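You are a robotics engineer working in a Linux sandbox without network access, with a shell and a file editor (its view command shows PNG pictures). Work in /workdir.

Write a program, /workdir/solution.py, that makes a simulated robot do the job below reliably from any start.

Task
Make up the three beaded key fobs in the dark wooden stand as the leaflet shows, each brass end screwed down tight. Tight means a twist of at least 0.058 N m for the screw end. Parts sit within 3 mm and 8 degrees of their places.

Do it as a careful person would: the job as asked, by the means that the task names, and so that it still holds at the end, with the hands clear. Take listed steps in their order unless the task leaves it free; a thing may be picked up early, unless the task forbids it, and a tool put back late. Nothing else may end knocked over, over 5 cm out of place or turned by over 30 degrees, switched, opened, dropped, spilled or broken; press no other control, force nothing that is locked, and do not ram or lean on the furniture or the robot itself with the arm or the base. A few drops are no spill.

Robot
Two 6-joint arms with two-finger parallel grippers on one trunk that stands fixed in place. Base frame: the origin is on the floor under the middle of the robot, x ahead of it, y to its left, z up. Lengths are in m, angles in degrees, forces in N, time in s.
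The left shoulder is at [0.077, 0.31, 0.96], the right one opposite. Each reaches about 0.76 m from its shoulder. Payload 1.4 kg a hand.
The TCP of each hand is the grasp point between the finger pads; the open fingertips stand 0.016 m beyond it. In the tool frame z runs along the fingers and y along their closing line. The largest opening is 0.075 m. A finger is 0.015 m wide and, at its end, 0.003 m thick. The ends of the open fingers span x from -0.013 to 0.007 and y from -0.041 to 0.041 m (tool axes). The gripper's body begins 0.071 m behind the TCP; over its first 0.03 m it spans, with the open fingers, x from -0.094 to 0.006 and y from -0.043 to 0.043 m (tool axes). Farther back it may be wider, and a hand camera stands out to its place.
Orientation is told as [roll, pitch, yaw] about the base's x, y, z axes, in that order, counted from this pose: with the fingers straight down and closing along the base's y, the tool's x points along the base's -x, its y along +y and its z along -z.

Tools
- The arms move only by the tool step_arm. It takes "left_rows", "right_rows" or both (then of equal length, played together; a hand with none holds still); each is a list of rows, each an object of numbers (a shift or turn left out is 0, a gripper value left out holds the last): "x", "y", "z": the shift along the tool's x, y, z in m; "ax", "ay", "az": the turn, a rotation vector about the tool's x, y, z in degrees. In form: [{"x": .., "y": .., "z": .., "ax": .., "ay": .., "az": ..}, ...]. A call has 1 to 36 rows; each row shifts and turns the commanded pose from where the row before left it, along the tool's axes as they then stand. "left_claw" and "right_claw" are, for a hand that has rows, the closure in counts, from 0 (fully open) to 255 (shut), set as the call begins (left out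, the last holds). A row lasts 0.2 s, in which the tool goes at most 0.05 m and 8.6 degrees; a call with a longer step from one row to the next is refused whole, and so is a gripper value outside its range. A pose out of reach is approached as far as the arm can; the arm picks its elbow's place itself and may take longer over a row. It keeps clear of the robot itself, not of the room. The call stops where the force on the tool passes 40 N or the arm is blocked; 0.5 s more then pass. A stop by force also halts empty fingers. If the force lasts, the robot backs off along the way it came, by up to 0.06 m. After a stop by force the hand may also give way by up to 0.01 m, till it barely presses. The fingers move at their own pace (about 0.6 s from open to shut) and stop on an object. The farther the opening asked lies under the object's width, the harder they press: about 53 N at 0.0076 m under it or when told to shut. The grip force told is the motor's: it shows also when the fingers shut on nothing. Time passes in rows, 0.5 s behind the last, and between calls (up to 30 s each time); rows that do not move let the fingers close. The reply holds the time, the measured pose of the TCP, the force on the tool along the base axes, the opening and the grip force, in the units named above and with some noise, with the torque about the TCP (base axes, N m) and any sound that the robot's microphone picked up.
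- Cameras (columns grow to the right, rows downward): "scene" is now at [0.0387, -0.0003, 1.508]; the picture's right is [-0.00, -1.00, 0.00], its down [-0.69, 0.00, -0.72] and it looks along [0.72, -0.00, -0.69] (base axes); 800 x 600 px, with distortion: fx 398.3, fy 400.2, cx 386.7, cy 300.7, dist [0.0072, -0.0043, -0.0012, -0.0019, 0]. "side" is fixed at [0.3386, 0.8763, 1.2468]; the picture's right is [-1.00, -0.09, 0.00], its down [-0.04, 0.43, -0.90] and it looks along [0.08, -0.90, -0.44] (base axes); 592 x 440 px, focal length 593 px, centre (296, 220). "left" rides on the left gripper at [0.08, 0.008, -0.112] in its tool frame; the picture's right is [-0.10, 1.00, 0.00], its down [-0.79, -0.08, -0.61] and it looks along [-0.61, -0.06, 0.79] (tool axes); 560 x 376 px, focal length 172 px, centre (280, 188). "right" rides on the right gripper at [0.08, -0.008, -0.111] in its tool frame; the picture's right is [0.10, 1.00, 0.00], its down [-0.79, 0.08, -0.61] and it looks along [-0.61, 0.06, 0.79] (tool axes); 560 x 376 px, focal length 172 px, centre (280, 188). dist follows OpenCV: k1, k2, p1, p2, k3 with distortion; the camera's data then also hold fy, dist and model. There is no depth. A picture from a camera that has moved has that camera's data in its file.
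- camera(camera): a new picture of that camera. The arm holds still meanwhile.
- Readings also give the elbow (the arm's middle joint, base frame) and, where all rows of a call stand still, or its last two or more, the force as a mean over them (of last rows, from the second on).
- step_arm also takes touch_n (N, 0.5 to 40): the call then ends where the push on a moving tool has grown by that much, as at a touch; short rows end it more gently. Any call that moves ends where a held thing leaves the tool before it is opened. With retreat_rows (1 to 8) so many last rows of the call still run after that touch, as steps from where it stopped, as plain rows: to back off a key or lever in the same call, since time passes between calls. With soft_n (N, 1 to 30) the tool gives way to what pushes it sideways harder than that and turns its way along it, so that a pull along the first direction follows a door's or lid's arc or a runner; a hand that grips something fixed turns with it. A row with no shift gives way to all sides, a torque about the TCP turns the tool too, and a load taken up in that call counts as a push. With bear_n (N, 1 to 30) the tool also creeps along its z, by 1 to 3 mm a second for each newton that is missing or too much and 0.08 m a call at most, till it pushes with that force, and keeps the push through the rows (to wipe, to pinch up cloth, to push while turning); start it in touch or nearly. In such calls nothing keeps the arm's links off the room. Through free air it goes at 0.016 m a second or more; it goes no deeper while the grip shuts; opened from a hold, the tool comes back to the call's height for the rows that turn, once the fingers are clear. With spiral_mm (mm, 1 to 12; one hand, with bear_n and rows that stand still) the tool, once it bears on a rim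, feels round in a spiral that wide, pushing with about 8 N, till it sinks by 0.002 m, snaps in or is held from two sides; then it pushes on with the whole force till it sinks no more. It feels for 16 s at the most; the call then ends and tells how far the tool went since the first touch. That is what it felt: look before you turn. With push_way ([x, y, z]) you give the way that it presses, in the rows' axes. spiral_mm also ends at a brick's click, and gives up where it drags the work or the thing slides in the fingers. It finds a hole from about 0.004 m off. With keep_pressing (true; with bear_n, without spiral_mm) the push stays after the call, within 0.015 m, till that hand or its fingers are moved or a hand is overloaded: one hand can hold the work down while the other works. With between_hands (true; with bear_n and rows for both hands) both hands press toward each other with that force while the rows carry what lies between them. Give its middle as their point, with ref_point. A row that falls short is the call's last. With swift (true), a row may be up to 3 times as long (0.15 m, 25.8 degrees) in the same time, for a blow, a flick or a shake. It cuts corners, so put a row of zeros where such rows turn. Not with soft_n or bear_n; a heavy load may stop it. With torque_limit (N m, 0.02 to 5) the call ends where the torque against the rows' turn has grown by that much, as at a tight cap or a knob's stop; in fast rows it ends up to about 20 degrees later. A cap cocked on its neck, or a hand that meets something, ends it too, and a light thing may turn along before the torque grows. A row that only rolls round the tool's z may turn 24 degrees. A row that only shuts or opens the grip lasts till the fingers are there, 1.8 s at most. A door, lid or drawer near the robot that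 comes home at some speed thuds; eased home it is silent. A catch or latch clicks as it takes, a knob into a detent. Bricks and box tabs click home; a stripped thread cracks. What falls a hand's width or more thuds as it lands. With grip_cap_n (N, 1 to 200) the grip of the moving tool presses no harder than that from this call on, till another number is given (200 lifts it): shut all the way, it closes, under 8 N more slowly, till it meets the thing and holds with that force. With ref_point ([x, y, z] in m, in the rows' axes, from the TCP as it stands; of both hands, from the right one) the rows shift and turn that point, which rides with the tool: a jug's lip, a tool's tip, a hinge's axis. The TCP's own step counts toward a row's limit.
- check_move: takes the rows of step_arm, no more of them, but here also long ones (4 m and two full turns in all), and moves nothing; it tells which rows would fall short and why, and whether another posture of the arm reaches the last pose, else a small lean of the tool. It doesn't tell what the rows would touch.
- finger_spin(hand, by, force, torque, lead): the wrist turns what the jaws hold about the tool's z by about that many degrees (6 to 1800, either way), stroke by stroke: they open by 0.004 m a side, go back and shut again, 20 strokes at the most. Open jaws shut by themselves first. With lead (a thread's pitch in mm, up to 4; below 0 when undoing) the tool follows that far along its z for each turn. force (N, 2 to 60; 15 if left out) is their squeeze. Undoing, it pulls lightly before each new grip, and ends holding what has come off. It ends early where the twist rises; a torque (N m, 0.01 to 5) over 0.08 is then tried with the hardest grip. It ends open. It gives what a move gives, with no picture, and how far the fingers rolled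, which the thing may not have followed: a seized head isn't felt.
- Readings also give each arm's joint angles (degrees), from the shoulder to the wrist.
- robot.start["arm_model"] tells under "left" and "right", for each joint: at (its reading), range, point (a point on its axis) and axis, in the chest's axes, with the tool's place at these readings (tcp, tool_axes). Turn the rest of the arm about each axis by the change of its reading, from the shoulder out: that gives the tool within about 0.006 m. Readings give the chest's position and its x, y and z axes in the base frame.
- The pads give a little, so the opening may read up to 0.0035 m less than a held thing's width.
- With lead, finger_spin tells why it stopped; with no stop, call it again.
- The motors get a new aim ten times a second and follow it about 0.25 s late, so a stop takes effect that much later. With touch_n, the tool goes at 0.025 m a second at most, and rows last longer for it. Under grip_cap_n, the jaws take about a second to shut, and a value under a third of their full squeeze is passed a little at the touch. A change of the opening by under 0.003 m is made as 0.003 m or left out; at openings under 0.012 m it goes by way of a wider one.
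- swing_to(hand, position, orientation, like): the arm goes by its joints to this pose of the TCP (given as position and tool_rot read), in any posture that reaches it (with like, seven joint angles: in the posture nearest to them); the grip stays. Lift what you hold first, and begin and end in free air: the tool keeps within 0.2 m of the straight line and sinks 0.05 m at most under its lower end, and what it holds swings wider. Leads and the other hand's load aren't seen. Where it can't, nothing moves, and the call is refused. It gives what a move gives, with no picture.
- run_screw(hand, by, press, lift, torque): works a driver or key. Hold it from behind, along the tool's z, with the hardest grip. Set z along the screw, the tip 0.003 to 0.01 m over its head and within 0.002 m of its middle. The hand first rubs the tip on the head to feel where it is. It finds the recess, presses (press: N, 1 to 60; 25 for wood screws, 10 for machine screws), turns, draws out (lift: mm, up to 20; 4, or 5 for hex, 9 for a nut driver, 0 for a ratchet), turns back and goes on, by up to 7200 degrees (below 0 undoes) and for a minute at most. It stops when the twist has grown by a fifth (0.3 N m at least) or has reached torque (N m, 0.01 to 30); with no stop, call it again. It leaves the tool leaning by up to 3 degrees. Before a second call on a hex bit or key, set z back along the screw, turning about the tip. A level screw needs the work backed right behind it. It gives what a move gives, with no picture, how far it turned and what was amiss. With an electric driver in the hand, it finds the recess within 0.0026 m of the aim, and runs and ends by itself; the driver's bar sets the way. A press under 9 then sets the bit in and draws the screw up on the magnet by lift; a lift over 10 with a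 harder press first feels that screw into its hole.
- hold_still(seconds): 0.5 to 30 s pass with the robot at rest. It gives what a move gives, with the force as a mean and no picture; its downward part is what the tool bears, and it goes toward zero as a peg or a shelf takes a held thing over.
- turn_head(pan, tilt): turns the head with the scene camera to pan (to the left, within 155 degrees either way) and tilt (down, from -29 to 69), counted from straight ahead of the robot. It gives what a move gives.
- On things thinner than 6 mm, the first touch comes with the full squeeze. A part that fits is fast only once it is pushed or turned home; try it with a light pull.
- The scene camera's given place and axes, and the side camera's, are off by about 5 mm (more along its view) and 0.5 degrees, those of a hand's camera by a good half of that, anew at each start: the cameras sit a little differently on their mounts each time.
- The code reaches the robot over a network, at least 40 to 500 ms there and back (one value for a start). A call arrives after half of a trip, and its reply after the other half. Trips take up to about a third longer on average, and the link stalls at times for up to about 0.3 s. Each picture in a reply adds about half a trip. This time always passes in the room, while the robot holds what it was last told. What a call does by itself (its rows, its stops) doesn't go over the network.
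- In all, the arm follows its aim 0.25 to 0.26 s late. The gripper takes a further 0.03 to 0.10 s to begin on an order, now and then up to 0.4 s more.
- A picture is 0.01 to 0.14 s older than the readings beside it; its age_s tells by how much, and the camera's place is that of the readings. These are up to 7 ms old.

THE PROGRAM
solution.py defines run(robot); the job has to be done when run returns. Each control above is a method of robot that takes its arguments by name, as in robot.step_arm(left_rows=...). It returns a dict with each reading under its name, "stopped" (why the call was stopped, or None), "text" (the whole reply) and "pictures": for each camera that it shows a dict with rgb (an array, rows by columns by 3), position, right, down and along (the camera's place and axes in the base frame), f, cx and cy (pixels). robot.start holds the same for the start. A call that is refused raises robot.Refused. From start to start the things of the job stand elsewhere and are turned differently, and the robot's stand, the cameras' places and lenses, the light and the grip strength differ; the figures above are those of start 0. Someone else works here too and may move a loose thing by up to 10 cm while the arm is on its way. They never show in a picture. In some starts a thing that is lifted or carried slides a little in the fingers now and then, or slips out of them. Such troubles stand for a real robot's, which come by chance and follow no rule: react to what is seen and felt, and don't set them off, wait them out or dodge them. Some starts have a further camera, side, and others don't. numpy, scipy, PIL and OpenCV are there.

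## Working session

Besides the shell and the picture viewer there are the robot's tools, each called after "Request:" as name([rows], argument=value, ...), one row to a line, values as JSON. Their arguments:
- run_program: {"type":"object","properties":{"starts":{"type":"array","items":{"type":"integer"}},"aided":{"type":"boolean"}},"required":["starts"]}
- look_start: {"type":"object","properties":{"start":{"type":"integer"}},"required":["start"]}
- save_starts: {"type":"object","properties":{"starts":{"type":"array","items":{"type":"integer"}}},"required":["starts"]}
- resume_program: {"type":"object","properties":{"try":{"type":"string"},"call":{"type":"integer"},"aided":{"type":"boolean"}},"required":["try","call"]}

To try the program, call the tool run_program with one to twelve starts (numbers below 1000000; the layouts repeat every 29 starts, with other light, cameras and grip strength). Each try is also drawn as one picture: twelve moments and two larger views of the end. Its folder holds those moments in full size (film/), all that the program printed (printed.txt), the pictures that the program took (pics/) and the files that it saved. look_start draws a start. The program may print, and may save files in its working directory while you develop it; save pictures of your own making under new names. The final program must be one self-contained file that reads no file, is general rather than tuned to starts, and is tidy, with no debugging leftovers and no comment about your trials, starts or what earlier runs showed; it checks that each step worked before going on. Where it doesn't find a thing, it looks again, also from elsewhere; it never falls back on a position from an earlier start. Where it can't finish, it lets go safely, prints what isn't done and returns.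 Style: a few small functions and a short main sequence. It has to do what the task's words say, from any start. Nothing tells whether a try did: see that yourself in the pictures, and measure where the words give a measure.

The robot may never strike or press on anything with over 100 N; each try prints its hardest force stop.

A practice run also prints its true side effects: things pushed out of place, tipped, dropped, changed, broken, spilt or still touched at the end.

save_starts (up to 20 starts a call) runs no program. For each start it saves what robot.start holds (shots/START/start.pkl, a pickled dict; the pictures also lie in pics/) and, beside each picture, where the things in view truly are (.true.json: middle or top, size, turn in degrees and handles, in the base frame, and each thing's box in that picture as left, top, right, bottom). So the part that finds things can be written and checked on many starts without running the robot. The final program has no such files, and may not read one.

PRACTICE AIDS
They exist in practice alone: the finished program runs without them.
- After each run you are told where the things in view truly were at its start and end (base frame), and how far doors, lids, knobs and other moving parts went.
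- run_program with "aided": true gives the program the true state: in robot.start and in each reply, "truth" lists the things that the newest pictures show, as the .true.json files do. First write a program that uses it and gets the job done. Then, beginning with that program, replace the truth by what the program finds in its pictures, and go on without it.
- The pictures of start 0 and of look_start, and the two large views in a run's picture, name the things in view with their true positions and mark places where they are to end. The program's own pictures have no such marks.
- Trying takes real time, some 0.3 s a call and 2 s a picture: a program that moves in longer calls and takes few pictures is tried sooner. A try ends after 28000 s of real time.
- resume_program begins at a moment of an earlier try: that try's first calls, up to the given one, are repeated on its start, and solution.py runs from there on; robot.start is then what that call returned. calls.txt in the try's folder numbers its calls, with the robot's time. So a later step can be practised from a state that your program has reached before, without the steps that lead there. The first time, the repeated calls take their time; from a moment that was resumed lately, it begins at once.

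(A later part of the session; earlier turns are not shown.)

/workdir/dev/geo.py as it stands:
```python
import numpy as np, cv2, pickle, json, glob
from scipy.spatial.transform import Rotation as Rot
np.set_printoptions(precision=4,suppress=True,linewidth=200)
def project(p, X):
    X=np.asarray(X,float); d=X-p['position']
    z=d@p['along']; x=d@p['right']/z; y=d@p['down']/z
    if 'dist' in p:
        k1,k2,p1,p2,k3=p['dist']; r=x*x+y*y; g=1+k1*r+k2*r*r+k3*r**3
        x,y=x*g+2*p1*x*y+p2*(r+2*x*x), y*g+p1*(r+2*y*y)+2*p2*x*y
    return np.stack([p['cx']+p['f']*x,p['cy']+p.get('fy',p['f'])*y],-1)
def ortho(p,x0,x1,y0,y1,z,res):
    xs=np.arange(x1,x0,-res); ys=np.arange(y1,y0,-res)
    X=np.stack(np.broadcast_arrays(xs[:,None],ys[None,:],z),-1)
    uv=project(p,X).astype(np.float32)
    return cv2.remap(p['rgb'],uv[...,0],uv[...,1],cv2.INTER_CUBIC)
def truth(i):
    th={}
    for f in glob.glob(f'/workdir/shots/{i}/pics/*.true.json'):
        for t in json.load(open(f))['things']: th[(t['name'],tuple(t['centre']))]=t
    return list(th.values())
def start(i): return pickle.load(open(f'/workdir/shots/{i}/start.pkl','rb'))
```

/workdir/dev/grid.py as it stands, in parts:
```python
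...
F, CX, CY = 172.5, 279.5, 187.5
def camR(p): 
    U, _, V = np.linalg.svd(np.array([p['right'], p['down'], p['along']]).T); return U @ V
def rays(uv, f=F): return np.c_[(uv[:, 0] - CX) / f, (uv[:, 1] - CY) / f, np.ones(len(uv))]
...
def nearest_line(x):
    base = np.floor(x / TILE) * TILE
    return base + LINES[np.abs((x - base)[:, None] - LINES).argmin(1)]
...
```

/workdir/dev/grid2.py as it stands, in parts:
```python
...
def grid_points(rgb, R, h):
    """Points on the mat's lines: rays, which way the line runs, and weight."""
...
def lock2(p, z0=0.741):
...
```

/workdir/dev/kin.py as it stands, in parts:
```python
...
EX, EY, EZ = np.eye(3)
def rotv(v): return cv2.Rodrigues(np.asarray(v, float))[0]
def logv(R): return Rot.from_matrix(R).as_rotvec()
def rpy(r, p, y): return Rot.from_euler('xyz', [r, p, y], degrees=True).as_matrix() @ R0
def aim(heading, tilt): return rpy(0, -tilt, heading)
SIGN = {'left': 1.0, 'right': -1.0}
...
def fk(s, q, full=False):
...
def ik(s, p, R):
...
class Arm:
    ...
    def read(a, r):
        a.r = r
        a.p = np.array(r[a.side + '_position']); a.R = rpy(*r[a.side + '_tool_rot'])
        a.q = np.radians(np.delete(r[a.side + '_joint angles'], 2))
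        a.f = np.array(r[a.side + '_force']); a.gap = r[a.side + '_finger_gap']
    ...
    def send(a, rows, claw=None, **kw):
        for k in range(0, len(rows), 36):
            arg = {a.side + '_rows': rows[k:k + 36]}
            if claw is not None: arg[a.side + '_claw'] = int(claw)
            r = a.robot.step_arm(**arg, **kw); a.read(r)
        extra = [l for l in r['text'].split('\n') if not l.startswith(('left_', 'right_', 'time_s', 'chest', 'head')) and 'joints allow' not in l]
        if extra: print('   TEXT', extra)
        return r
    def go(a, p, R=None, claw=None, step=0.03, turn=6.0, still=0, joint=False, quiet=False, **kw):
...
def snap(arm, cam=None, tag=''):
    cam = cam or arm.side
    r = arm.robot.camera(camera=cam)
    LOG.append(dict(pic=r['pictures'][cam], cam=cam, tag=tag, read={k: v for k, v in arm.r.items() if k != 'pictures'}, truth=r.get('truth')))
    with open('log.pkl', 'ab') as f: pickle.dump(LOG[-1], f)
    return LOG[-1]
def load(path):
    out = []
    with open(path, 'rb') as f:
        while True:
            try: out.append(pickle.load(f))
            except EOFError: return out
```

```bash
cd /workdir; export OMP_NUM_THREADS=1; cat > dev/fitkin.py <<'E'
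from grid2 import *
from scipy.optimize import least_squares
def mount(l):
    s=SIGN[l['cam']]; r=l['read']; p=np.array(r[l['cam']+'_position']); R=rpy(*r[l['cam']+'_tool_rot'])
    return R.T@(l['pic']['position']-p), R.T@camR(l['pic'])
def levers(s,q):
    p,R,P,A=fk(s,q,True)
    ms=[(1,0.5*(P[1]+P[2]),1.2),(2,0.5*(P[2]+P[3]),1.0),(3,0.5*(P[3]+P[4]),0.45),(4,P[4]+0.03*R[:,2],0.4),(5,P[4]+0.08*R[:,2]+0.005*R[:,0],0.6)]
    return np.array([sum(A[j]@np.cross(X-P[j],[0,0,-9.8*m]) for k,X,m in ms if k>=j) for j in range(6)])
def prep(L):
    for side in SIGN:
        M=[mount(l) for l in L if l['cam']==side]
        mp=np.mean([m[0] for m in M],0); mR=Rot.from_matrix([m[1] for m in M]).mean().as_matrix()
        prev=None
        for l in L:
            if l['cam']!=side: continue
            s=SIGN[side]; R=camR(l['pic'])@mR.T; p=l['pic']['position']-R@mp
            l['q']=ik(s,p,R); l['tau']=levers(s,l['q']); l['mp'],l['mR']=mp,mR
            l['dir']=np.sign(l['q']-prev) if prev is not None else np.zeros(6); prev=l['q']
def run(st,use_dir=False,use_tau=True,show=True):
    L=pickle.load(open(f'v/cal{st}.pkl','rb')); prep(L)
    g0=np.median([(l['fit']['c'][:2]-l['pic']['position'][:2])%0.1 for l in L],0)
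    G=[]
    for l in L:
        f=l['fit']; c=f['c'].copy(); c[:2]-=g0; c[:2]-=np.round((c[:2]-l['pic']['position'][:2])/0.1)*0.1; l['c']=c
        if np.abs(c[:2]-l['pic']['position'][:2]).max()<0.0125 and f['score']/f['tot']>0.5: G.append(l)
    def res(x,raw=False):
        out=[]
        for l in G:
            k=0 if l['cam']=='left' else 1; y=x[4+24*k:28+24*k]
            q=l['q']+y[:6]+y[6:12]*l['tau']*use_tau+y[12:18]*l['dir']*use_dir
            p,R=fk(SIGN[l['cam']],q); c=p+R@(l['mp']+y[18:21]); Rc=R@l['mR']@rotv(y[21:24])
            cm=(l['c']-[0.5,0,0])*(1+x[3])+[0.5,0,0.741]+x[:3]
            out.append(np.r_[logv(l['fit']['R']@Rc.T)/np.radians(0.1),(cm-c)/0.0005])
        if raw: return np.array(out)
        sg=np.r_[[0.02]*4,np.tile(np.r_[[0.1]*6,[0.03]*6,[0.01]*6,[0.003]*3,[0.006]*3],2)]
        return np.r_[np.ravel(out),x/sg]
    r=least_squares(res,np.zeros(52),loss='soft_l1'); x=r.x; E=res(x,True)*[0.1,0.1,0.1,0.5,0.5,0.5]
    print(st,len(G),'dir',use_dir,'tau',use_tau,'rms',np.sqrt((E**2).mean(0)).round(2),'g',x[:4])
    if show:
      for k in (0,1):
        y=x[4+24*k:28+24*k]; print('  off',np.degrees(y[:6]).round(2),'comp deg/Nm',np.degrees(y[6:12]).round(2),'dir',np.degrees(y[12:18]).round(2),'mount',(y[18:21]*1000).round(1),np.degrees(y[21:]).round(2))
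    return G,E
if __name__=='__main__':
    for st in (0,11):
        run(st,False,False); run(st); G,E=run(st,True)
    print(np.array([l['tau'] for l in G])[::6].round(2))
E
python3 dev/fitkin.py
```

```text
0 40 dir False tau False rms [0.28 0.34 0.28 1.71 2.25 2.48] g [-0.0001 -0.006   0.0056  0.0254]
  off [ 0.39 -0.34  0.77  0.23 -1.24 -1.51] comp deg/Nm [-0. -0.  0. -0.  0.  0.] dir [ 0.  0. -0.  0.  0.  0.] mount [-1.8 -1.6 -7.2] [0.43 1.21 0.75]
  off [-1.24  1.45 -2.37  6.66 -1.08 -2.48] comp deg/Nm [-0.  0.  0.  0.  0.  0.] dir [-0.  0.  0.  0. -0.  0.] mount [-6.2 -4.6 -0. ] [ 0.14 -0.26 -0.08]
0 40 dir False tau True rms [0.3  0.31 0.24 1.47 2.49 2.29] g [ 0.0054 -0.0052 -0.0042  0.0287]
  off [ 0.04  1.59 -0.76 -0.08 -1.14 -1.86] comp deg/Nm [ 0.   -0.06  0.23 -0.57  2.31 -0.  ] dir [ 0.  0. -0.  0. -0.  0.] mount [-2.  -1.1 -5.6] [0.03 1.04 0.58]
  off [-1.45  5.15 -8.5   5.94 -1.05 -2.65] comp deg/Nm [ 0.   -0.22  1.16 -1.21  2.2   0.02] dir [ 0.  0.  0.  0. -0.  0.] mount [-8.3 -4.4 -0.8] [-0.12 -0.07  0.03]
0 40 dir True tau True rms [0.3  0.31 0.18 1.5  2.42 2.23] g [ 0.006  -0.0055 -0.0017  0.0241]
  off [ 0.14  1.95 -1.49  0.32 -1.17 -1.77] comp deg/Nm [ 0.   -0.07  0.25 -0.73  1.75 -0.01] dir [-0.12  0.03  0.03 -0.06 -0.06 -0.05] mount [-2.2 -1.4 -5.9] [0.13 1.03 0.64]
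  off [-1.41  5.3  -8.98  6.08 -1.11 -2.61] comp deg/Nm [ 0.   -0.24  1.24 -1.31  2.69  0.02] dir [-0.14 -0.04 -0.08 -0.03 -0.01 -0.07] mount [-9.6 -4.5 -1.6] [-0.09 -0.12 -0.  ]
11 44 dir False tau False rms [0.29 0.29 0.27 1.91 1.99 2.13] g [ 0.0014 -0.0036  0.0031  0.0196]
  off [-0.18  0.68 -0.22  0.16 -1.11 -1.42] comp deg/Nm [-0.  0.  0. -0.  0.  0.] dir [0. 0. 0. 0. 0. 0.] mount [-5.7 -3.2 -4. ] [0.13 0.82 0.95]
  off [-0.52  0.92 -1.47  3.72 -0.74 -1.2 ] comp deg/Nm [ 0. -0. -0. -0. -0. -0.] dir [-0.  0. -0. -0.  0.  0.] mount [-2.8  0.9 -2.8] [-0.21 -0.28 -0.24]
11 44 dir False tau True rms [0.28 0.27 0.24 1.79 2.1  1.91] g [ 0.004  -0.0024 -0.      0.0209]
  off [-0.34  0.98 -0.1   0.56 -1.03 -1.69] comp deg/Nm [ 0.    0.02 -0.07 -0.61  1.54 -0.01] dir [0. 0. 0. 0. 0. 0.] mount [-6.4 -2.7 -3.5] [-0.15  0.78  0.76]
  off [-0.58  2.89 -6.14  4.15 -0.85 -1.25] comp deg/Nm [-0.   -0.12  0.93 -1.51  2.03  0.02] dir [-0.  0. -0.  0. -0.  0.] mount [-6.4  1.2 -4.8] [-0.62 -0.36 -0.32]
11 44 dir True tau True rms [0.28 0.26 0.17 1.77 1.96 1.85] g [ 0.0046 -0.003   0.0017  0.0148]
  off [-0.25  1.63 -1.06  0.45 -1.09 -1.54] comp deg/Nm [ 0.   -0.03  0.09 -0.79  1.3  -0.01] dir [-0.13  0.07  0.03 -0.07  0.03 -0.07] mount [-7.7 -3.2 -4. ] [0.02 0.8  0.88]
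  off [-0.65  3.21 -7.47  4.13 -0.86 -1.33] comp deg/Nm [-0.   -0.13  1.14 -1.73  1.56  0.03] dir [-0.18 -0.08 -0.11 -0.09 -0.09 -0.13] mount [-7.   1.7 -5.9] [-0.48 -0.28 -0.28]
[[ 0.   10.7   5.58  0.89  0.14 -0.  ]
 [ 0.    9.77  5.34  0.53 -0.07 -0.  ]
 [ 0.   11.45  5.43  0.62 -0.06  0.  ]
 [ 0.    8.25  5.16  0.5   0.06  0.  ]
 [ 0.    9.    5.46  0.85  0.13 -0.  ]
 [ 0.   10.36  5.57  0.77 -0.07 -0.  ]
 [ 0.    5.81  5.44  0.98 -0.01 -0.  ]
 [ 0.    9.9   5.62  1.02  0.14  0.  ]]
```

```bash
cd /workdir; export OMP_NUM_THREADS=1; cat > v/a.py <<'E'
import sys; sys.path.insert(0,'dev')
from fitkin import *
for st,dot in ((0,[0.575,0.107,0.026]),(11,[0.645,0.12,0.026])):
  G,E=run(st,True,show=False)
  obs=[]
  for l,e in zip(G,E):
    R,c=l['fit']['R'],l['c']; d=(np.array(dot)-c)@R
    if d[2]<0.03: continue
    u,v=CX+F*d[0]/d[2],CY+F*d[1]/d[2]
    if not(15<u<545 and 15<v<360): continue
    im=l['pic']['rgb'].astype(float); b=im[...,2]
    lab,n=ndi.label(b>130); best=None
    for k,sl in enumerate(ndi.find_objects(lab)):
        cy,cx=(sl[0].start+sl[0].stop)/2,(sl[1].start+sl[1].stop)/2; A=(lab[sl]==k+1).sum()
        if np.hypot(cx-u,cy-v)<14 and 15<A<500:
            m=ndi.binary_dilation(lab==k+1,iterations=2); w=np.clip(b-50,0,None)*m; 
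            ring=ndi.binary_dilation(m,iterations=1)&~m
            if (im[ring][:,0]>1.3*im[ring][:,2]).mean()>0.9: best=np.array(ndi.center_of_mass(w))[::-1]
    if best is not None: obs.append((l,e,best))
  def res(X): 
    return np.ravel([ (lambda d:np.array([CX+F*d[0]/d[2],CY+F*d[1]/d[2]])-uv)((X-l['c'])@l['fit']['R']) for l,e,uv in obs])
  r=least_squares(res,dot,loss='soft_l1'); print(r.x)
  for (l,e,uv),rr in zip(obs,r.fun.reshape(-1,2)): print(l['cam'],rr.round(2),e.round(2),np.degrees(l['q']).round(0))
E
python3 v/a.py
```

```text
0 40 dir True tau True rms [0.3  0.31 0.18 1.5  2.42 2.23] g [ 0.006  -0.0055 -0.0017  0.0241]
[0.5737 0.1195 0.0244]
left [-0.51 -0.03] [-0.09  0.21 -0.26  0.48  2.23 -0.12] [ 13.  15. 104.  34.  85.  -9.]
left [-0.04 -0.31] [-0.21  0.17 -0.32  0.51  3.57  3.09] [  8.  14. 106.  25.  96.   8.]
left [-0.2   0.78] [ 0.1  -0.16  0.09 -2.09 -1.25  0.73] [28. 45. 62. 41. 96. 10.]
left [-0.3  -0.04] [-0.07 -0.09  0.03  1.35  0.5  -0.13] [30. 33. 75. 50. 99. 21.]
left [-0.6   0.35] [0.12 0.29 0.11 1.34 2.4  0.18] [ 31.  41.  62.  65.  87. -13.]
left [ 0.05 -0.17] [-0.01  0.17 -0.27  0.42 -0.06  2.08] [ 24.  30.  80.  44. 101.  22.]
left [-0.01  0.45] [ 0.2   0.25  0.06 -0.16 -0.74  2.19] [24. 49. 51. 54. 97. 13.]
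left [0.59 0.34] [ 0.3   0.03  0.21 -2.16 -0.99 -0.41] [ 14.  31.  83.  29.  77. -18.]
left [3.47 0.79] [-0.04 -0.02 -0.02 -2.61  2.43  2.95] [ 11.  30.  97.   5. 106.  15.]
left [ 0.15 -0.13] [-0.51 -0.29 -0.28 -1.46  3.18 -0.29] [ 9. 43. 66. 59. 93. 17.]
left [-0.4   0.11] [-0.01  0.19 -0.11  0.92 -0.13 -0.39] [29. 40. 62. 58. 91.  3.]
left [-0.89  0.12] [ 0.1   0.33 -0.05  0.3   2.06  0.66] [ 12.  23.  95.  41.  83. -18.]
left [-0.2   0.19] [ 0.34  0.38  0.19  0.01 -1.63  1.88] [23. 45. 55. 58. 91.  3.]
left [ 0.08 -0.13] [-0.39 -0.19 -0.32  0.39  2.86  1.22] [ 16.  28.  86.  44. 100.  23.]
left [-0.12  0.33] [ 0.05 -0.04  0.06 -2.24  1.25 -0.53] [ 20.  36.  69.  49.  82. -17.]
right [ 0.95 -0.3 ] [ 0.02 -0.26  0.08  0.1  -5.46 -0.1 ] [32. 24. 92. 32. 88. -3.]
right [-0.   -0.44] [ 0.08 -0.48  0.09 -0.27 -2.91 -1.92] [ 33.  13. 117.   4. 109.  18.]
right [ 1.2  -0.16] [-0.37 -0.21  0.36  1.95 -5.67  1.53] [ 33.  42.  65.  58.  87. -11.]
right [ 1.26 -0.43] [-0.46  0.   -0.14 -0.18 -1.79 -0.13] [24. 49. 55. 54. 87. -8.]
right [ 2.38 -2.82] [-1.13 -0.46  0.1  -1.25 -2.18  6.39] [34. 33. 87. 11. 90.  0.]
right [ 0.94 -0.39] [-0.01 -0.41  0.06 -0.27 -5.22 -0.92] [ 31.  38.  68.  46.  83. -13.]
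right [ 0.36 -0.5 ] [ 0.12  0.43 -0.04  0.    4.22  0.55] [  6.  33.  88.  13.  69. -20.]
11 44 dir True tau True rms [0.28 0.26 0.17 1.77 1.96 1.85] g [ 0.0046 -0.003   0.0017  0.0148]
[0.6249 0.1233 0.0235]
left [-0.32 -0.05] [ 0.17  0.29 -0.01  1.77 -1.34  2.23] [44. 29. 86. 31. 95.  7.]
left [-0.22 -0.31] [-0.24  0.01 -0.01  0.42  1.59  0.83] [  8.  15. 104.  25.  96.   9.]
left [-0.22  0.33] [-0.12 -0.68  0.25 -3.74 -0.05 -1.2 ] [28. 44. 64. 41. 96. 11.]
left [ 0.05 -0.05] [-0.05 -0.01 -0.08  1.03  0.01  0.18] [29. 34. 74. 50. 99. 21.]
left [ 0.11 -0.05] [ 0.05  0.45 -0.11  1.66  1.27  0.13] [ 31.  41.  63.  65.  87. -14.]
left [-0.36  0.23] [-0.03  0.03  0.13  0.23 -0.45  0.11] [36. 54. 46. 59. 91.  4.]
left [0.11 0.03] [-0.02  0.14 -0.1   1.26  0.81  0.66] [ 24.  30.  80.  44. 101.  22.]
left [-0.01  0.43] [ 0.17 -0.28  0.15 -2.59 -0.28  0.68] [25. 50. 50. 55. 97. 14.]
left [ 0.67 -0.01] [ 0.06 -0.23  0.24 -3.1  -1.34 -2.08] [ 14.  31.  82.  30.  76. -17.]
left [ 0.24 -0.02] [-0.14  0.16 -0.25  1.2   1.07 -0.81] [29. 40. 62. 58. 91.  3.]
left [-0.35 -0.03] [0.19 0.25 0.02 0.46 0.99 0.89] [ 11.  23.  95.  41.  83. -18.]
left [-0.19  0.24] [-0.02 -0.    0.25 -1.9  -0.03  0.88] [23. 45. 55. 58. 91.  3.]
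left [ 0.3  -0.08] [-0.36 -0.28 -0.28  1.06  1.82 -0.21] [ 16.  28.  86.  44. 100.  23.]
left [0.09 0.09] [-0.06 -0.13  0.08 -2.02  1.3  -0.87] [ 20.  36.  69.  49.  82. -17.]
right [ 0.9  -0.61] [ 0.02 -0.69 -0.16 -1.44 -2.66 -2.65] [ 33.  36.  72.  43.  79. -18.]
right [ 0.86 -0.09] [ 0.1  -0.06  0.14  1.04 -2.19 -0.17] [ 33.  13. 118.   4. 110.  17.]
right [0.73 0.25] [-0.38 -0.07  0.01  0.97  1.1   0.93] [39. 37. 72. 38. 99. 14.]
```

```bash
cd /workdir; export OMP_NUM_THREADS=1; cat > v/a.py <<'E'
import sys; sys.path.insert(0,'dev')
from fitkin import *
def lin(st,side,terms,show=True):
    G=[l for l in GG[st] if l['cam']==side]; s=SIGN[side]; A_,b_=[],[]
    for l in G:
        p,R,P,A=fk(s,l['q'],True); c=l['pic']['position']; Rc=camR(l['pic'])
        Jq=np.array([np.r_[A[j],np.cross(A[j],c-P[j])] for j in range(6)]).T
        cols={'off':Jq,'tau':(Jq*l['tau'])[:,1:5],'dir':Jq*l['dir'],
          'base':np.vstack([np.zeros((3,3)),np.eye(3)]),'baserot':np.array([np.r_[e,np.cross(e,c-P[0])] for e in np.eye(3)]).T[:,:2],
          'scale':np.r_[0,0,0,c-[0.5,0,0.741]][:,None],'mp':np.vstack([np.zeros((3,3)),R]),'mr':np.vstack([R,np.zeros((3,3))]),
          'gain':Jq*(l['q']-np.mean([g['q'] for g in G],0)),
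          'link':np.array([np.r_[0,0,0,(P[j+1]-P[j])/np.linalg.norm(P[j+1]-P[j])] for j in (1,2,3)]).T}
        W=np.r_[[1/np.radians(0.1)]*3,[1/0.0005]*3]
        A_.append(np.hstack([cols[t] for t in terms])*W[:,None]); b_.append(np.r_[logv(l['fit']['R']@Rc.T),l['c']+[0,0,0.741]-c]*W)
    A_=np.vstack(A_); b_=np.hstack(b_); w=np.ones(len(b_))
    SG={'off':.1,'tau':.03,'dir':.01,'base':.03,'baserot':.03,'scale':.05,'mp':.003,'mr':.006,'gain':.1,'link':.005}
    sg=np.concatenate([[SG[t]]*cols[t].shape[1] for t in terms])
    for it in range(8):
        x=np.linalg.solve(A_.T@(A_*w[:,None])+np.diag(sg**-2.),A_.T@(w*b_)); e=b_-A_@x; w=1/np.sqrt(1+e**2)
    E=e.reshape(-1,6)*[.1,.1,.1,.5,.5,.5]; print(st,side,terms,(np.median(np.abs(E),0)*1.48).round(2))
    if show:
        k=0; o=[]
        for t in terms:
            n=cols[t].shape[1]; v=x[k:k+n]; k+=n; o.append(f"{t} {(np.degrees(v) if t in('off','tau','dir','baserot','mr') else v*1000).round(2)}")
        print('     ',' | '.join(o))
GG={st:run(st,show=False)[0] for st in (0,11)}
B=['off','base','scale','mp','mr']
for st in (0,11):
  for side in SIGN:
    for t in ([],['tau'],['dir'],['gain'],['baserot','link'],['tau','dir','gain']): lin(st,side,B+t,len(t) in(0,3))
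E
python3 v/a.py
```

```text
0 40 dir False tau True rms [0.3  0.31 0.24 1.47 2.49 2.29] g [ 0.0054 -0.0052 -0.0042  0.0287]
11 44 dir False tau True rms [0.28 0.27 0.24 1.79 2.1  1.91] g [ 0.004  -0.0024 -0.      0.0209]
0 left ['off', 'base', 'scale', 'mp', 'mr'] [0.21 0.43 0.27 1.02 1.57 1.79]
      off [-0.05  2.01  0.06 -1.59 -1.19 -1.72] | base [-10.4    6.93  13.13] | scale [-27.5] | mp [-0.77 -0.92 -2.82] | mr [-1.18  0.44  0.03]
0 left ['off', 'base', 'scale', 'mp', 'mr', 'tau'] [0.21 0.23 0.27 0.79 1.71 1.44]
0 left ['off', 'base', 'scale', 'mp', 'mr', 'dir'] [0.16 0.36 0.24 1.01 1.76 2.05]
0 left ['off', 'base', 'scale', 'mp', 'mr', 'gain'] [0.2  0.2  0.27 0.85 1.35 1.74]
0 left ['off', 'base', 'scale', 'mp', 'mr', 'baserot', 'link'] [0.23 0.37 0.37 0.69 1.45 1.81]
0 left ['off', 'base', 'scale', 'mp', 'mr', 'tau', 'dir', 'gain'] [0.17 0.27 0.18 1.07 1.45 1.58]
      off [ 0.05  4.6  -5.16 -2.43 -1.08 -1.72] | base [-16.09   9.16  22.  ] | scale [-24.64] | mp [-0.95 -0.84 -2.84] | mr [-1.08  0.57  0.03] | tau [-0.08  0.87 -0.89  0.24] | dir [-0.15  0.01 -0.02 -0.06 -0.03 -0.07] | gain [-8.48 -4.78  8.05  8.17  0.11 -6.06]
0 right ['off', 'base', 'scale', 'mp', 'mr'] [0.1  0.27 0.18 0.93 1.13 1.38]
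      off [-0.59  1.41 -0.87  5.12 -1.34 -1.79] | base [ 7.75 -4.06  3.56] | scale [-39.02] | mp [-3.09 -0.41 -2.28] | mr [0.74 0.21 0.01]
0 right ['off', 'base', 'scale', 'mp', 'mr', 'tau'] [0.13 0.23 0.15 0.77 1.06 1.46]
0 right ['off', 'base', 'scale', 'mp', 'mr', 'dir'] [0.14 0.22 0.19 0.81 1.12 1.39]
0 right ['off', 'base', 'scale', 'mp', 'mr', 'gain'] [0.17 0.21 0.12 0.92 1.13 1.5 ]
0 right ['off', 'base', 'scale', 'mp', 'mr', 'baserot', 'link'] [0.18 0.28 0.19 0.88 1.07 1.48]
0 right ['off', 'base', 'scale', 'mp', 'mr', 'tau', 'dir', 'gain'] [0.13 0.12 0.13 0.84 1.01 1.38]
      off [-0.43  4.79 -0.66  4.7  -1.24 -1.69] | base [ 9.35 -2.45 11.14] | scale [-30.23] | mp [-1.79 -1.   -1.09] | mr [0.71 0.14 0.03] | tau [-0.34  0.23 -1.63  0.32] | dir [-0.05 -0.07 -0.11  0.05  0.06  0.  ] | gain [ -0.13  11.2  -20.39 -31.48 -15.98  -8.12]
11 left ['off', 'base', 'scale', 'mp', 'mr'] [0.18 0.32 0.2  2.19 1.39 1.55]
      off [-0.48  2.36 -0.83 -1.06 -1.05 -1.84] | base [-10.17   4.33  12.13] | scale [-25.94] | mp [-4.19 -2.88  0.41] | mr [-1.01  0.11  0.08]
11 left ['off', 'base', 'scale', 'mp', 'mr', 'tau'] [0.18 0.25 0.19 2.22 1.37 1.48]
11 left ['off', 'base', 'scale', 'mp', 'mr', 'dir'] [0.14 0.34 0.22 2.35 1.07 1.66]
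11 left ['off', 'base', 'scale', 'mp', 'mr', 'gain'] [0.17 0.2  0.19 1.94 1.4  1.67]
11 left ['off', 'base', 'scale', 'mp', 'mr', 'baserot', 'link'] [0.19 0.3  0.24 1.7  1.38 1.24]
11 left ['off', 'base', 'scale', 'mp', 'mr', 'tau', 'dir', 'gain'] [0.11 0.25 0.2  2.28 1.27 1.08]
      off [-0.37  4.14 -5.54 -0.03 -0.99 -1.76] | base [-12.09   5.22  14.04] | scale [-25.56] | mp [-4.96 -2.97 -0.26] | mr [-1.01  0.23  0.08] | tau [-0.13  0.85 -2.27  0.19] | dir [-0.23  0.07  0.01 -0.05  0.05 -0.05] | gain [  7.8    3.82   1.22 -13.04  -2.78  -5.08]
11 right ['off', 'base', 'scale', 'mp', 'mr'] [0.18 0.16 0.25 1.28 1.03 1.14]
      off [-0.03  0.65 -0.61  3.16 -0.78 -0.71] | base [ 3.68 -3.13 -1.82] | scale [-29.77] | mp [-2.97  3.38 -6.39] | mr [ 0.65 -0.27 -0.09]
11 right ['off', 'base', 'scale', 'mp', 'mr', 'tau'] [0.15 0.14 0.18 1.12 1.08 1.12]
11 right ['off', 'base', 'scale', 'mp', 'mr', 'dir'] [0.17 0.18 0.16 1.47 1.26 1.24]
11 right ['off', 'base', 'scale', 'mp', 'mr', 'gain'] [0.16 0.13 0.19 1.32 0.91 1.23]
11 right ['off', 'base', 'scale', 'mp', 'mr', 'baserot', 'link'] [0.2  0.16 0.26 0.95 1.47 1.15]
11 right ['off', 'base', 'scale', 'mp', 'mr', 'tau', 'dir', 'gain'] [0.14 0.11 0.19 1.31 1.22 1.29]
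      off [ 0.    2.77 -2.92  3.07 -0.86 -0.73] | base [ 4.14 -1.68  1.87] | scale [-19.59] | mp [-4.03  3.38 -6.66] | mr [ 0.7  -0.37 -0.09] | tau [-0.19  0.63 -1.62  0.08] | dir [-0.05 -0.06 -0.07 -0.03 -0.1  -0.09] | gain [ -7.46   4.03 -11.07 -10.93  -6.83  -4.84]
```

```bash
cd /workdir; cat > dev/e3.py <<'E'
def run(robot):
    L, R = Arm(robot, 'left'), Arm(robot, 'right')
    for a in (L, R): a.go([0.22, 0.3 * a.s, 0.95], aim(0, 0), joint=True, quiet=True)
    a = R
    for p, h, t in [([0.55, -0.12, 0.88], 20, 35), ([0.5, -0.05, 0.9], 40, 25)]:
        p = np.array(p)
        a.go(p, aim(h, t), joint=True, quiet=True); snap(a, tag='now'); snap(a, tag='again')
        a.read(robot.hold_still(seconds=1.0)); snap(a, tag='held')
        for d in [EX, EX, -EX, -EX, EY, EY, -EY, -EY, EZ, EZ, -EZ, -EZ]:
            a.send([dict(zip('xyz', map(float, a.R.T @ d * 0.005)))] + [{'x': 0.0}] * 3); snap(a, tag=str(d))
E
cat dev/kin.py dev/e3.py > solution.py
```

```text
(no output)
```

Request:
run_program(starts=[0])

```text
start 0: the program ran to its end; ended at 56 s after 60 calls; force stops 0; side effects: none; picture: runs/005_start0/film.png
truly, at the start (base frame, m): bead bar middle [0.472, 0.06, 0.789], turned -85.0 degrees; bead bar middle [0.476, 0.01, 0.789], turned -85.0 degrees; bead bar middle [0.481, -0.04, 0.789], turned -85.0 degrees; black disc bead middle [0.558, 0.319, 0.749], turned 65.0 degrees; orange barrel bead middle [0.449, -0.261, 0.751], turned 111.0 degrees; white disc bead middle [0.514, -0.285, 0.749], turned 111.0 degrees; orange barrel bead middle [0.469, -0.307, 0.751], turned 111.0 degrees; black disc bead middle [0.513, 0.336, 0.749], turned 65.0 degrees; blue barrel bead middle [0.494, -0.246, 0.751], turned 111.0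 degrees; white barrel bead middle [0.536, 0.272, 0.751], turned 65.0 degrees; red barrel bead middle [0.494, 0.294, 0.751], turned 65.0 degrees; blue barrel bead middle [0.586, -0.204, 0.751], turned 111.0 degrees; green barrel bead middle [0.445, 0.312, 0.751], turned 65.0 degrees; yellow barrel bead middle [0.601, -0.254, 0.751], turned 111.0 degrees; brown barrel bead middle [0.605, 0.299, 0.751], turned 65.0 degrees; green barrel bead middle [0.537, -0.225, 0.751], turned 111.0 degrees
truly, at the end (base frame, m): bead bar middle [0.472, 0.06, 0.789], turned -85.0 degrees; bead bar middle [0.476, 0.01, 0.789], turned -85.0 degrees; bead bar middle [0.481, -0.04, 0.789], turned -85.0 degrees; black disc bead middle [0.558, 0.319, 0.749], turned 65.0 degrees; orange barrel bead middle [0.449, -0.261, 0.751], turned 111.0 degrees; white disc bead middle [0.514, -0.285, 0.749], turned 111.0 degrees; orange barrel bead middle [0.469, -0.307, 0.751], turned 111.0 degrees; black disc bead middle [0.513, 0.336, 0.749], turned 65.0 degrees; blue barrel bead middle [0.494, -0.246, 0.751], turned 111.0 degrees; white barrel bead middle [0.536, 0.272, 0.751], turned 65.0 degrees; red barrel bead middle [0.494, 0.294, 0.751], turned 65.0 degrees; blue barrel bead middle [0.586, -0.204, 0.751], turned 111.0 degrees; green barrel bead middle [0.445, 0.312, 0.751], turned 65.0 degrees; yellow barrel bead middle [0.601, -0.254, 0.751], turned 111.0 degrees; brown barrel bead middle [0.605, 0.299, 0.751], turned 65.0 degrees; green barrel bead middle [0.537, -0.225, 0.751], turned 111.0 degrees
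```

```bash
cd /workdir; export OMP_NUM_THREADS=1; cat > v/a.py <<'E'
import sys; sys.path.insert(0,'dev')
from fitkin import *
import glob
L=load(sorted(glob.glob('runs/*/log.pkl'))[-1])
for l in L:
    p=l['pic']; f=lock2(p); c=f['c'].copy(); c[:2]-=[0.045,0.085]; c[:2]-=np.round((c[:2]-p['position'][:2]/1.025)/0.1)*0.1
    print(l['tag'].ljust(14),p['position'],((c*1.025+[0,0,0.741]-p['position'])*1000).round(1),np.degrees(logv(f['R']@camR(p).T)).round(2),round(f['score']/f['tot'],2),l['read']['right_force'],l['read']['right_joint angles'])
E
python3 v/a.py
```

```text
now            [ 0.4316 -0.17    0.9283] [ 8.5 -6.1  4.5] [-2.73  5.68  1.17] 0.63 [-8.1, -3.5, 0.0] [20.3, 36.8, 0.0, 82.4, 25.9, 90.0, 0.4]
again          [ 0.4321 -0.1696  0.9287] [ 8.6 -6.4  4. ] [-2.78  5.73  1.14] 0.64 [-8.1, -3.5, 0.0] [20.3, 36.8, 0.0, 82.4, 25.9, 90.0, 0.4]
held           [ 0.4321 -0.1699  0.9284] [ 8.5 -6.1  4.2] [-2.72  5.68  1.14] 0.64 [0.2, -0.2, 0.5] [20.3, 36.7, 0.0, 82.3, 25.7, 90.0, 0.4]
[1. 0. 0.]     [ 0.4359 -0.1696  0.9286] [ 8.5 -5.1  4.1] [-2.74  5.74  1.26] 0.66 [-1.6, -1.3, 0.2] [20.2, 37.6, 0.0, 80.9, 26.2, 89.9, 0.4]
[1. 0. 0.]     [ 0.4412 -0.1697  0.9266] [ 8.3 -4.8  4.1] [-2.75  5.76  1.34] 0.66 [-2.1, -0.7, -0.8] [19.9, 38.8, 0.0, 79.4, 26.5, 89.8, 0.2]
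[-1. -0. -0.]  [ 0.4377 -0.1708  0.9238] [ 8.2 -5.   3.7] [-2.7   5.77  1.31] 0.63 [1.7, 0.1, -0.3] [20.0, 38.6, 0.0, 80.4, 26.3, 89.9, 0.2]
[-1. -0. -0.]  [ 0.4319 -0.1721  0.9235] [ 8.1 -5.7  3.7] [-2.68  5.67  1.23] 0.63 [2.4, 0.9, -0.6] [20.1, 37.4, 0.0, 82.4, 25.6, 89.9, 0.2]
[0. 1. 0.]     [ 0.4307 -0.1684  0.9236] [ 8.5 -6.8  3.6] [-2.73  5.65  1.13] 0.63 [-0.1, -0.6, -0.5] [20.5, 37.4, 0.0, 82.4, 25.6, 90.0, 0.5]
[0. 1. 0.]     [ 0.4308 -0.164   0.9253] [ 8.6 -6.3  3.9] [-2.81  5.68  1.14] 0.63 [-0.5, -0.4, 0.2] [21.1, 37.4, 0.0, 82.0, 25.7, 90.3, 1.0]
[-0. -1. -0.]  [ 0.4313 -0.1663  0.9249] [ 7.8 -4.6  3.9] [-2.78  5.65  1.33] 0.62 [2.7, 1.8, -0.4] [20.7, 37.4, 0.0, 82.1, 25.7, 90.2, 0.8]
[-0. -1. -0.]  [ 0.4318 -0.1722  0.925 ] [ 7.8 -4.6  3.5] [-2.71  5.67  1.31] 0.62 [1.7, 1.0, 0.5] [20.0, 37.2, 0.0, 82.5, 25.6, 89.9, 0.3]
[0. 0. 1.]     [ 0.4307 -0.1729  0.9291] [ 7.8 -4.9  3.5] [-2.72  5.67  1.29] 0.62 [-0.1, 0.4, -0.4] [20.0, 36.6, 0.0, 82.4, 26.3, 89.9, 0.3]
[0. 0. 1.]     [ 0.4304 -0.1731  0.9324] [ 7.8 -4.8  3.4] [-2.68  5.61  1.3 ] 0.61 [-0.6, -0.1, -1.0] [20.0, 36.5, 0.0, 81.9, 27.1, 89.9, 0.3]
[-0. -0. -1.]  [ 0.4317 -0.1726  0.9314] [-44.5  -5.    3.5] [-2.67  5.5   1.3 ] 0.68 [1.1, 1.0, 0.1] [20.0, 36.5, 0.0, 82.0, 26.5, 89.9, 0.3]
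[-0. -0. -1.]  [ 0.4322 -0.1728  0.9299] [ 8.2 -4.6  3.9] [-2.76  5.74  1.3 ] 0.64 [-0.2, 1.1, 0.8] [20.0, 36.5, 0.0, 82.4, 25.9, 89.9, 0.3]
now            [ 0.4092 -0.1327  0.9662] [11.7 -7.9  1.9] [-2.85  4.43  1.02] 0.59 [-7.5, -4.5, -1.6] [29.2, 40.4, 0.0, 69.2, 45.7, 85.5, -9.6]
again          [ 0.4093 -0.1328  0.9663] [11.6 -7.7  1.9] [-2.88  4.45  0.99] 0.59 [-7.5, -4.5, -1.6] [29.2, 40.4, 0.0, 69.2, 45.7, 85.5, -9.6]
held           [ 0.4093 -0.1328  0.9663] [11.6 -7.7  1.9] [-2.89  4.45  0.99] 0.58 [-1.7, -0.8, -0.9] [29.1, 40.4, 0.0, 69.1, 45.7, 85.4, -9.6]
[1. 0. 0.]     [ 0.4153 -0.1322  0.9665] [10.6 -6.3  1.9] [-2.9   4.44  1.15] 0.58 [0.0, 0.2, 1.0] [28.9, 41.8, 0.0, 66.7, 46.7, 85.4, -9.9]
[1. 0. 0.]     [ 0.4197 -0.1332  0.9658] [10.4 -6.3  1.6] [-2.79  4.39  1.16] 0.58 [-1.8, -1.9, -0.5] [28.6, 42.8, 0.0, 65.2, 47.3, 85.2, -10.3]
[-1. -0. -0.]  [ 0.4163 -0.1335  0.9622] [11.2 -7.4  1.6] [-2.87  4.53  1.08] 0.59 [3.2, 1.4, 0.0] [28.7, 42.6, 0.0, 66.5, 47.0, 85.3, -10.3]
[-1. -0. -0.]  [ 0.4115 -0.1347  0.9621] [11.7 -7.7  1.7] [-2.87  4.56  1.03] 0.58 [2.3, 1.0, -0.2] [28.9, 41.3, 0.0, 68.8, 45.9, 85.3, -10.1]
[0. 1. 0.]     [ 0.4106 -0.1297  0.9643] [11.8 -7.7  1.7] [-2.88  4.46  1.04] 0.58 [-1.7, -1.7, -0.5] [29.5, 41.3, 0.0, 68.2, 46.0, 85.4, -9.6]
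[0. 1. 0.]     [ 0.411  -0.1253  0.9667] [11.4 -7.8  1.5] [-2.88  4.34  1.02] 0.59 [-1.8, -1.6, -0.1] [29.9, 41.6, 0.0, 67.0, 46.5, 85.5, -9.2]
[-0. -1. -0.]  [ 0.4116 -0.1277  0.9657] [10.5 -6.5  1.5] [-2.9   4.43  1.22] 0.58 [0.4, 0.8, 0.9] [29.6, 41.6, 0.0, 67.3, 46.5, 85.5, -9.4]
[-0. -1. -0.]  [ 0.4107 -0.1337  0.9626] [11.2 -6.4  1.7] [-2.88  4.56  1.22] 0.59 [1.7, 1.5, -0.3] [29.0, 41.4, 0.0, 68.5, 46.3, 85.4, -9.8]
[0. 0. 1.]     [ 0.4103 -0.134   0.9668] [11.  -6.5  1.4] [-2.88  4.52  1.19] 0.59 [0.1, -1.1, 0.1] [29.0, 41.0, 0.0, 68.2, 46.8, 85.4, -9.8]
[0. 0. 1.]     [ 0.4099 -0.1336  0.972 ] [11.3 -7.   1.4] [-2.85  4.51  1.15] 0.59 [0.0, -0.4, -1.4] [29.0, 40.8, 0.0, 67.4, 47.8, 85.4, -9.8]
[-0. -0. -1.]  [ 0.4112 -0.1335  0.9712] [10.9 -6.5  1.9] [-2.87  4.45  1.15] 0.58 [-1.5, 0.2, 0.0] [29.0, 40.8, 0.0, 67.4, 47.4, 85.4, -9.8]
[-0. -0. -1.]  [ 0.4114 -0.1335  0.9664] [11.  -6.3  2. ] [-2.87  4.46  1.16] 0.59 [-0.7, -0.2, 0.3] [29.0, 40.9, 0.0, 68.3, 46.2, 85.4, -9.8]
```

```bash
cd /workdir; export OMP_NUM_THREADS=1; cat > v/a.py <<'E'
import sys; sys.path.insert(0,'dev')
from fitkin import *
import grid2
for st in (0,11):
  L=pickle.load(open(f'v/cal{st}.pkl','rb'))
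  g0=np.median([(l['fit']['c'][:2]-l['pic']['position'][:2])%0.1 for l in L],0)
  G=[]
  for l in L:
    f=l['fit']; c=f['c'].copy(); c[:2]-=np.round((c[:2]-g0-l['pic']['position'][:2])/0.1)*0.1
    if np.abs(c[:2]-g0-l['pic']['position'][:2]).max()<0.0125 and f['score']/f['tot']>0.5 and (st==0 or l['cam']=='right'):
        G.append([grid_points(l['pic']['rgb'],f['R'],c[2]),f['R'],c])
  K=np.arange(-30,50); T=[grid2.nearest_line(K*0.025+1e-4) for a in (0,1)]
  for it in range(25):
    num=np.zeros((2,len(K))); den=num.copy()
    for g in G:
        pts,R,c=g
        d=rays(np.vstack([p[0] for p in pts])); w=np.concatenate([p[1] for p in pts])/2; ax=np.repeat([0,1],[len(p[1]) for p in pts]); idx=np.arange(len(d)); E=np.eye(3)[ax]
        for rep in range(2):
            dw=d@R.T; t=-c[2]/np.minimum(dw[:,2],-1e-3); x=c[ax]+dw[idx,ax]*t; ki=np.clip(np.round(x/0.025).astype(int)+30,0,79); k=np.array(T)[ax,ki]
            n=E*c[2]+np.outer(k-c[ax],EZ); px=F/np.linalg.norm((n@R)[:,:2],axis=1); e=(n*dw).sum(1)*px
            J=np.c_[np.cross(dw,n),-E[:,:2]*dw[:,2:],dw[idx,ax]]*px[:,None]; ww=w/(1+(e/max(0.7,1.5-it*.1))**2)**2*(-0.025*dw[:,2]*px>6)
            dx=-np.linalg.solve(J.T@(J*ww[:,None])+np.eye(6),J.T@(ww*e)); R=rotv(dx[:3])@R; c=c+dx[3:]
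        g[1:]=R,c; jk=dw[:,2]*px
        np.add.at(num,(ax,ki),ww*jk*e); np.add.at(den,(ax,ki),ww*jk*jk)
    T=np.array(T)-num/(den+1e6)
  for a in (0,1):
    ok=den[a]>3e7; print(st,a,g0); print(K[ok]); print(((T[a]-K*0.025)[ok]*1000).round(2))
E
python3 v/a.py
```

```text
0 0 [0.0397 0.0898]
[17 18 19 20 21 22 23 24 25 26 27 28 29 30 31 32 33 34]
[-1.42 -0.78 -0.17  0.07  0.45  1.22  1.63  1.78  2.26  2.08  2.84  2.69  3.39  3.59  3.12  3.63  3.89  4.23]
0 1 [0.0397 0.0898]
[-11 -10  -9  -8  -7  -6  -5  -4  -3  -2  -1   0   1   2   3   4   5   6   7   8   9  10  11  12  13  14  15  16  17  18  19]
[ 2.29  2.52  2.79  1.2   1.16  1.45  1.56  0.54  0.62  0.84  1.14  0.08  0.32  0.74  1.13  0.1   0.38  0.74  1.05  0.05  0.18  0.36  0.55 -0.67 -0.76 -0.6  -0.35 -2.01 -2.1  -1.73 -1.38]
11 0 [0.09   0.0865]
[21 22 23 24 25 26 27 28 29 30 31 32 33 34 35 36]
[-0.52 -0.01  0.51  0.67  0.9   1.62  1.97  1.97  2.43  2.13  2.76  2.56  2.95  3.16  2.62  3.04]
11 1 [0.09   0.0865]
[-11 -10  -9  -8  -7  -6  -5  -4  -3  -2  -1   0   1   2   3   4   5   6   7   8   9  10]
[ 2.82  3.04  3.26  1.46  1.37  1.51  1.55  0.43  0.4   0.56  0.75 -0.31 -0.2   0.08  0.42 -0.69 -0.48 -0.09  0.37 -0.95 -0.63 -0.32]
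```

```bash
cd /workdir; export OMP_NUM_THREADS=1; cat > dev/cal2.py <<'E'
from fitkin import *
import grid2
from geo import truth
def fitu(pts,R,c,pitch,scales=(2,1.5,1.2,1.0,1.0,1.0)):
    d=rays(np.vstack([p[0] for p in pts])); w=np.concatenate([p[1] for p in pts])/2; ax=np.repeat([0,1],[len(p[1]) for p in pts]); idx=np.arange(len(d)); E=np.eye(3)[ax]
    for sc in scales:
        dw=d@R.T; t=-c[2]/np.minimum(dw[:,2],-1e-3); x=c[ax]+dw[idx,ax]*t; k=np.round(x/pitch[ax])*pitch[ax]
        n=E*c[2]+np.outer(k-c[ax],EZ); px=F/np.linalg.norm((n@R)[:,:2],axis=1); e=(n*dw).sum(1)*px
        J=np.c_[np.cross(dw,n),-E[:,:2]*dw[:,2:],dw[idx,ax]]*px[:,None]; use=(-0.025*dw[:,2]*px>6); ww=w/(1+(e/sc)**2)**2*use
        H=J.T@(J*ww[:,None]); dx=-np.linalg.solve(H+np.eye(6),J.T@(ww*e)); R=rotv(dx[:3])@R; c=c+dx[3:]
    return dict(R=R,c=c,score=ww.sum(),tot=(w*use).sum(),H=H)
def good(st):
  L=pickle.load(open(f'v/cal{st}.pkl','rb')); prep(L)
  g0=np.median([(l['fit']['c'][:2]-l['pic']['position'][:2])%0.1 for l in L],0); G=[]
  for l in L:
    f=l['fit']; c=f['c'].copy(); c[:2]-=np.round((c[:2]-g0-l['pic']['position'][:2])/0.1)*0.1
    if np.abs(c[:2]-g0-l['pic']['position'][:2]).max()<0.0125 and f['score']/f['tot']>0.5:
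        l['pts']=grid_points(l['pic']['rgb'],f['R'],c[2]); l['c0']=c; G.append(l)
  return G,g0
if __name__=='__main__':
  for st in (0,11):
    G,g0=good(st)
    for ratio in (1.0,1.01,1.015,1.02,1.025,1.03):
        pitch=np.array([0.025*ratio,0.025]); print(ratio,sum(fitu(l['pts'],l['fit']['R'],l['c0']*[ratio,1,1],pitch)['score'] for l in G).round())
    pitch=np.array([0.025*1.018,0.025])
    for l in G: l['f']=fitu(l['pts'],l['fit']['R'],l['c0']*[1.018,1,1],pitch,(2,2,2,1.5,1.5,1.2,1,1,1,1))
    A=[]
    for t in truth(st):
        col=t['name'].split()[0]
        if col not in('red','blue','green','orange'): continue
        X=np.array(t['centre']); X=np.r_[(X[0]+g0[0])*1.018-(X[0]-0.45)*0.025,X[1]/1.025+g0[1],0.010]; obs=[]
        for l in G:
            R,c=l['f']['R'],l['f']['c']; d=(X-c)@R
            if d[2]<0.05 or np.linalg.norm(d)>0.4: continue
            u,v=CX+F*d[0]/d[2],CY+F*d[1]/d[2]
            if not(15<u<545 and 15<v<360): continue
            im=l['pic']['rgb'].astype(float)+5; ch={'red':0,'orange':0,'green':1,'blue':2}[col]
            m=im[...,ch]/np.delete(im,ch,2).max(2)>(1.8 if ch==0 else 1.15); lab,n=ndi.label(ndi.binary_fill_holes(m)); ex=np.pi*(0.0085*F/d[2])**2
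            for k in range(1,n+1):
                vv,uu=np.nonzero(lab==k)
                if np.hypot(uu.mean()-u,vv.mean()-v)<0.015*F/d[2] and 0.7*ex<len(uu)<2.2*ex: obs.append((R,c,np.array([uu.mean(),vv.mean()])))
        if len(obs)<4: continue
        r=least_squares(lambda X:np.ravel([(lambda d:np.array([CX+F*d[0]/d[2],CY+F*d[1]/d[2]])-uv)((X-c)@R) for R,c,uv in obs]),X,loss='soft_l1')
        print(col,len(obs),t['centre'],r.x,np.median(np.abs(r.fun)).round(2)); A.append(np.r_[t['centre'],r.x])
    A=np.array(A); print('scale',[np.polyfit(A[:,3+a],A[:,a],1) for a in (0,1)])
    pickle.dump(G,open(f'v/G{st}.pkl','wb'))
E
PYTHONPATH=dev python3 dev/cal2.py
```

```text
Traceback (most recent call last):
  File "/workdir/dev/cal2.py", line 1, in <module>
    from fitkin import *
  File "/workdir/dev/fitkin.py", line 1, in <module>
    from grid2 import *
  File "/workdir/dev/grid2.py", line 1, in <module>
    from grid import *
  File "/workdir/dev/grid.py", line 1, in <module>
    from kin import *
  File "/workdir/dev/kin.py", line 1, in <module>
    import numpy as np, cv2, pickle, os, time
ModuleNotFoundError: No module named 'cv2'
```

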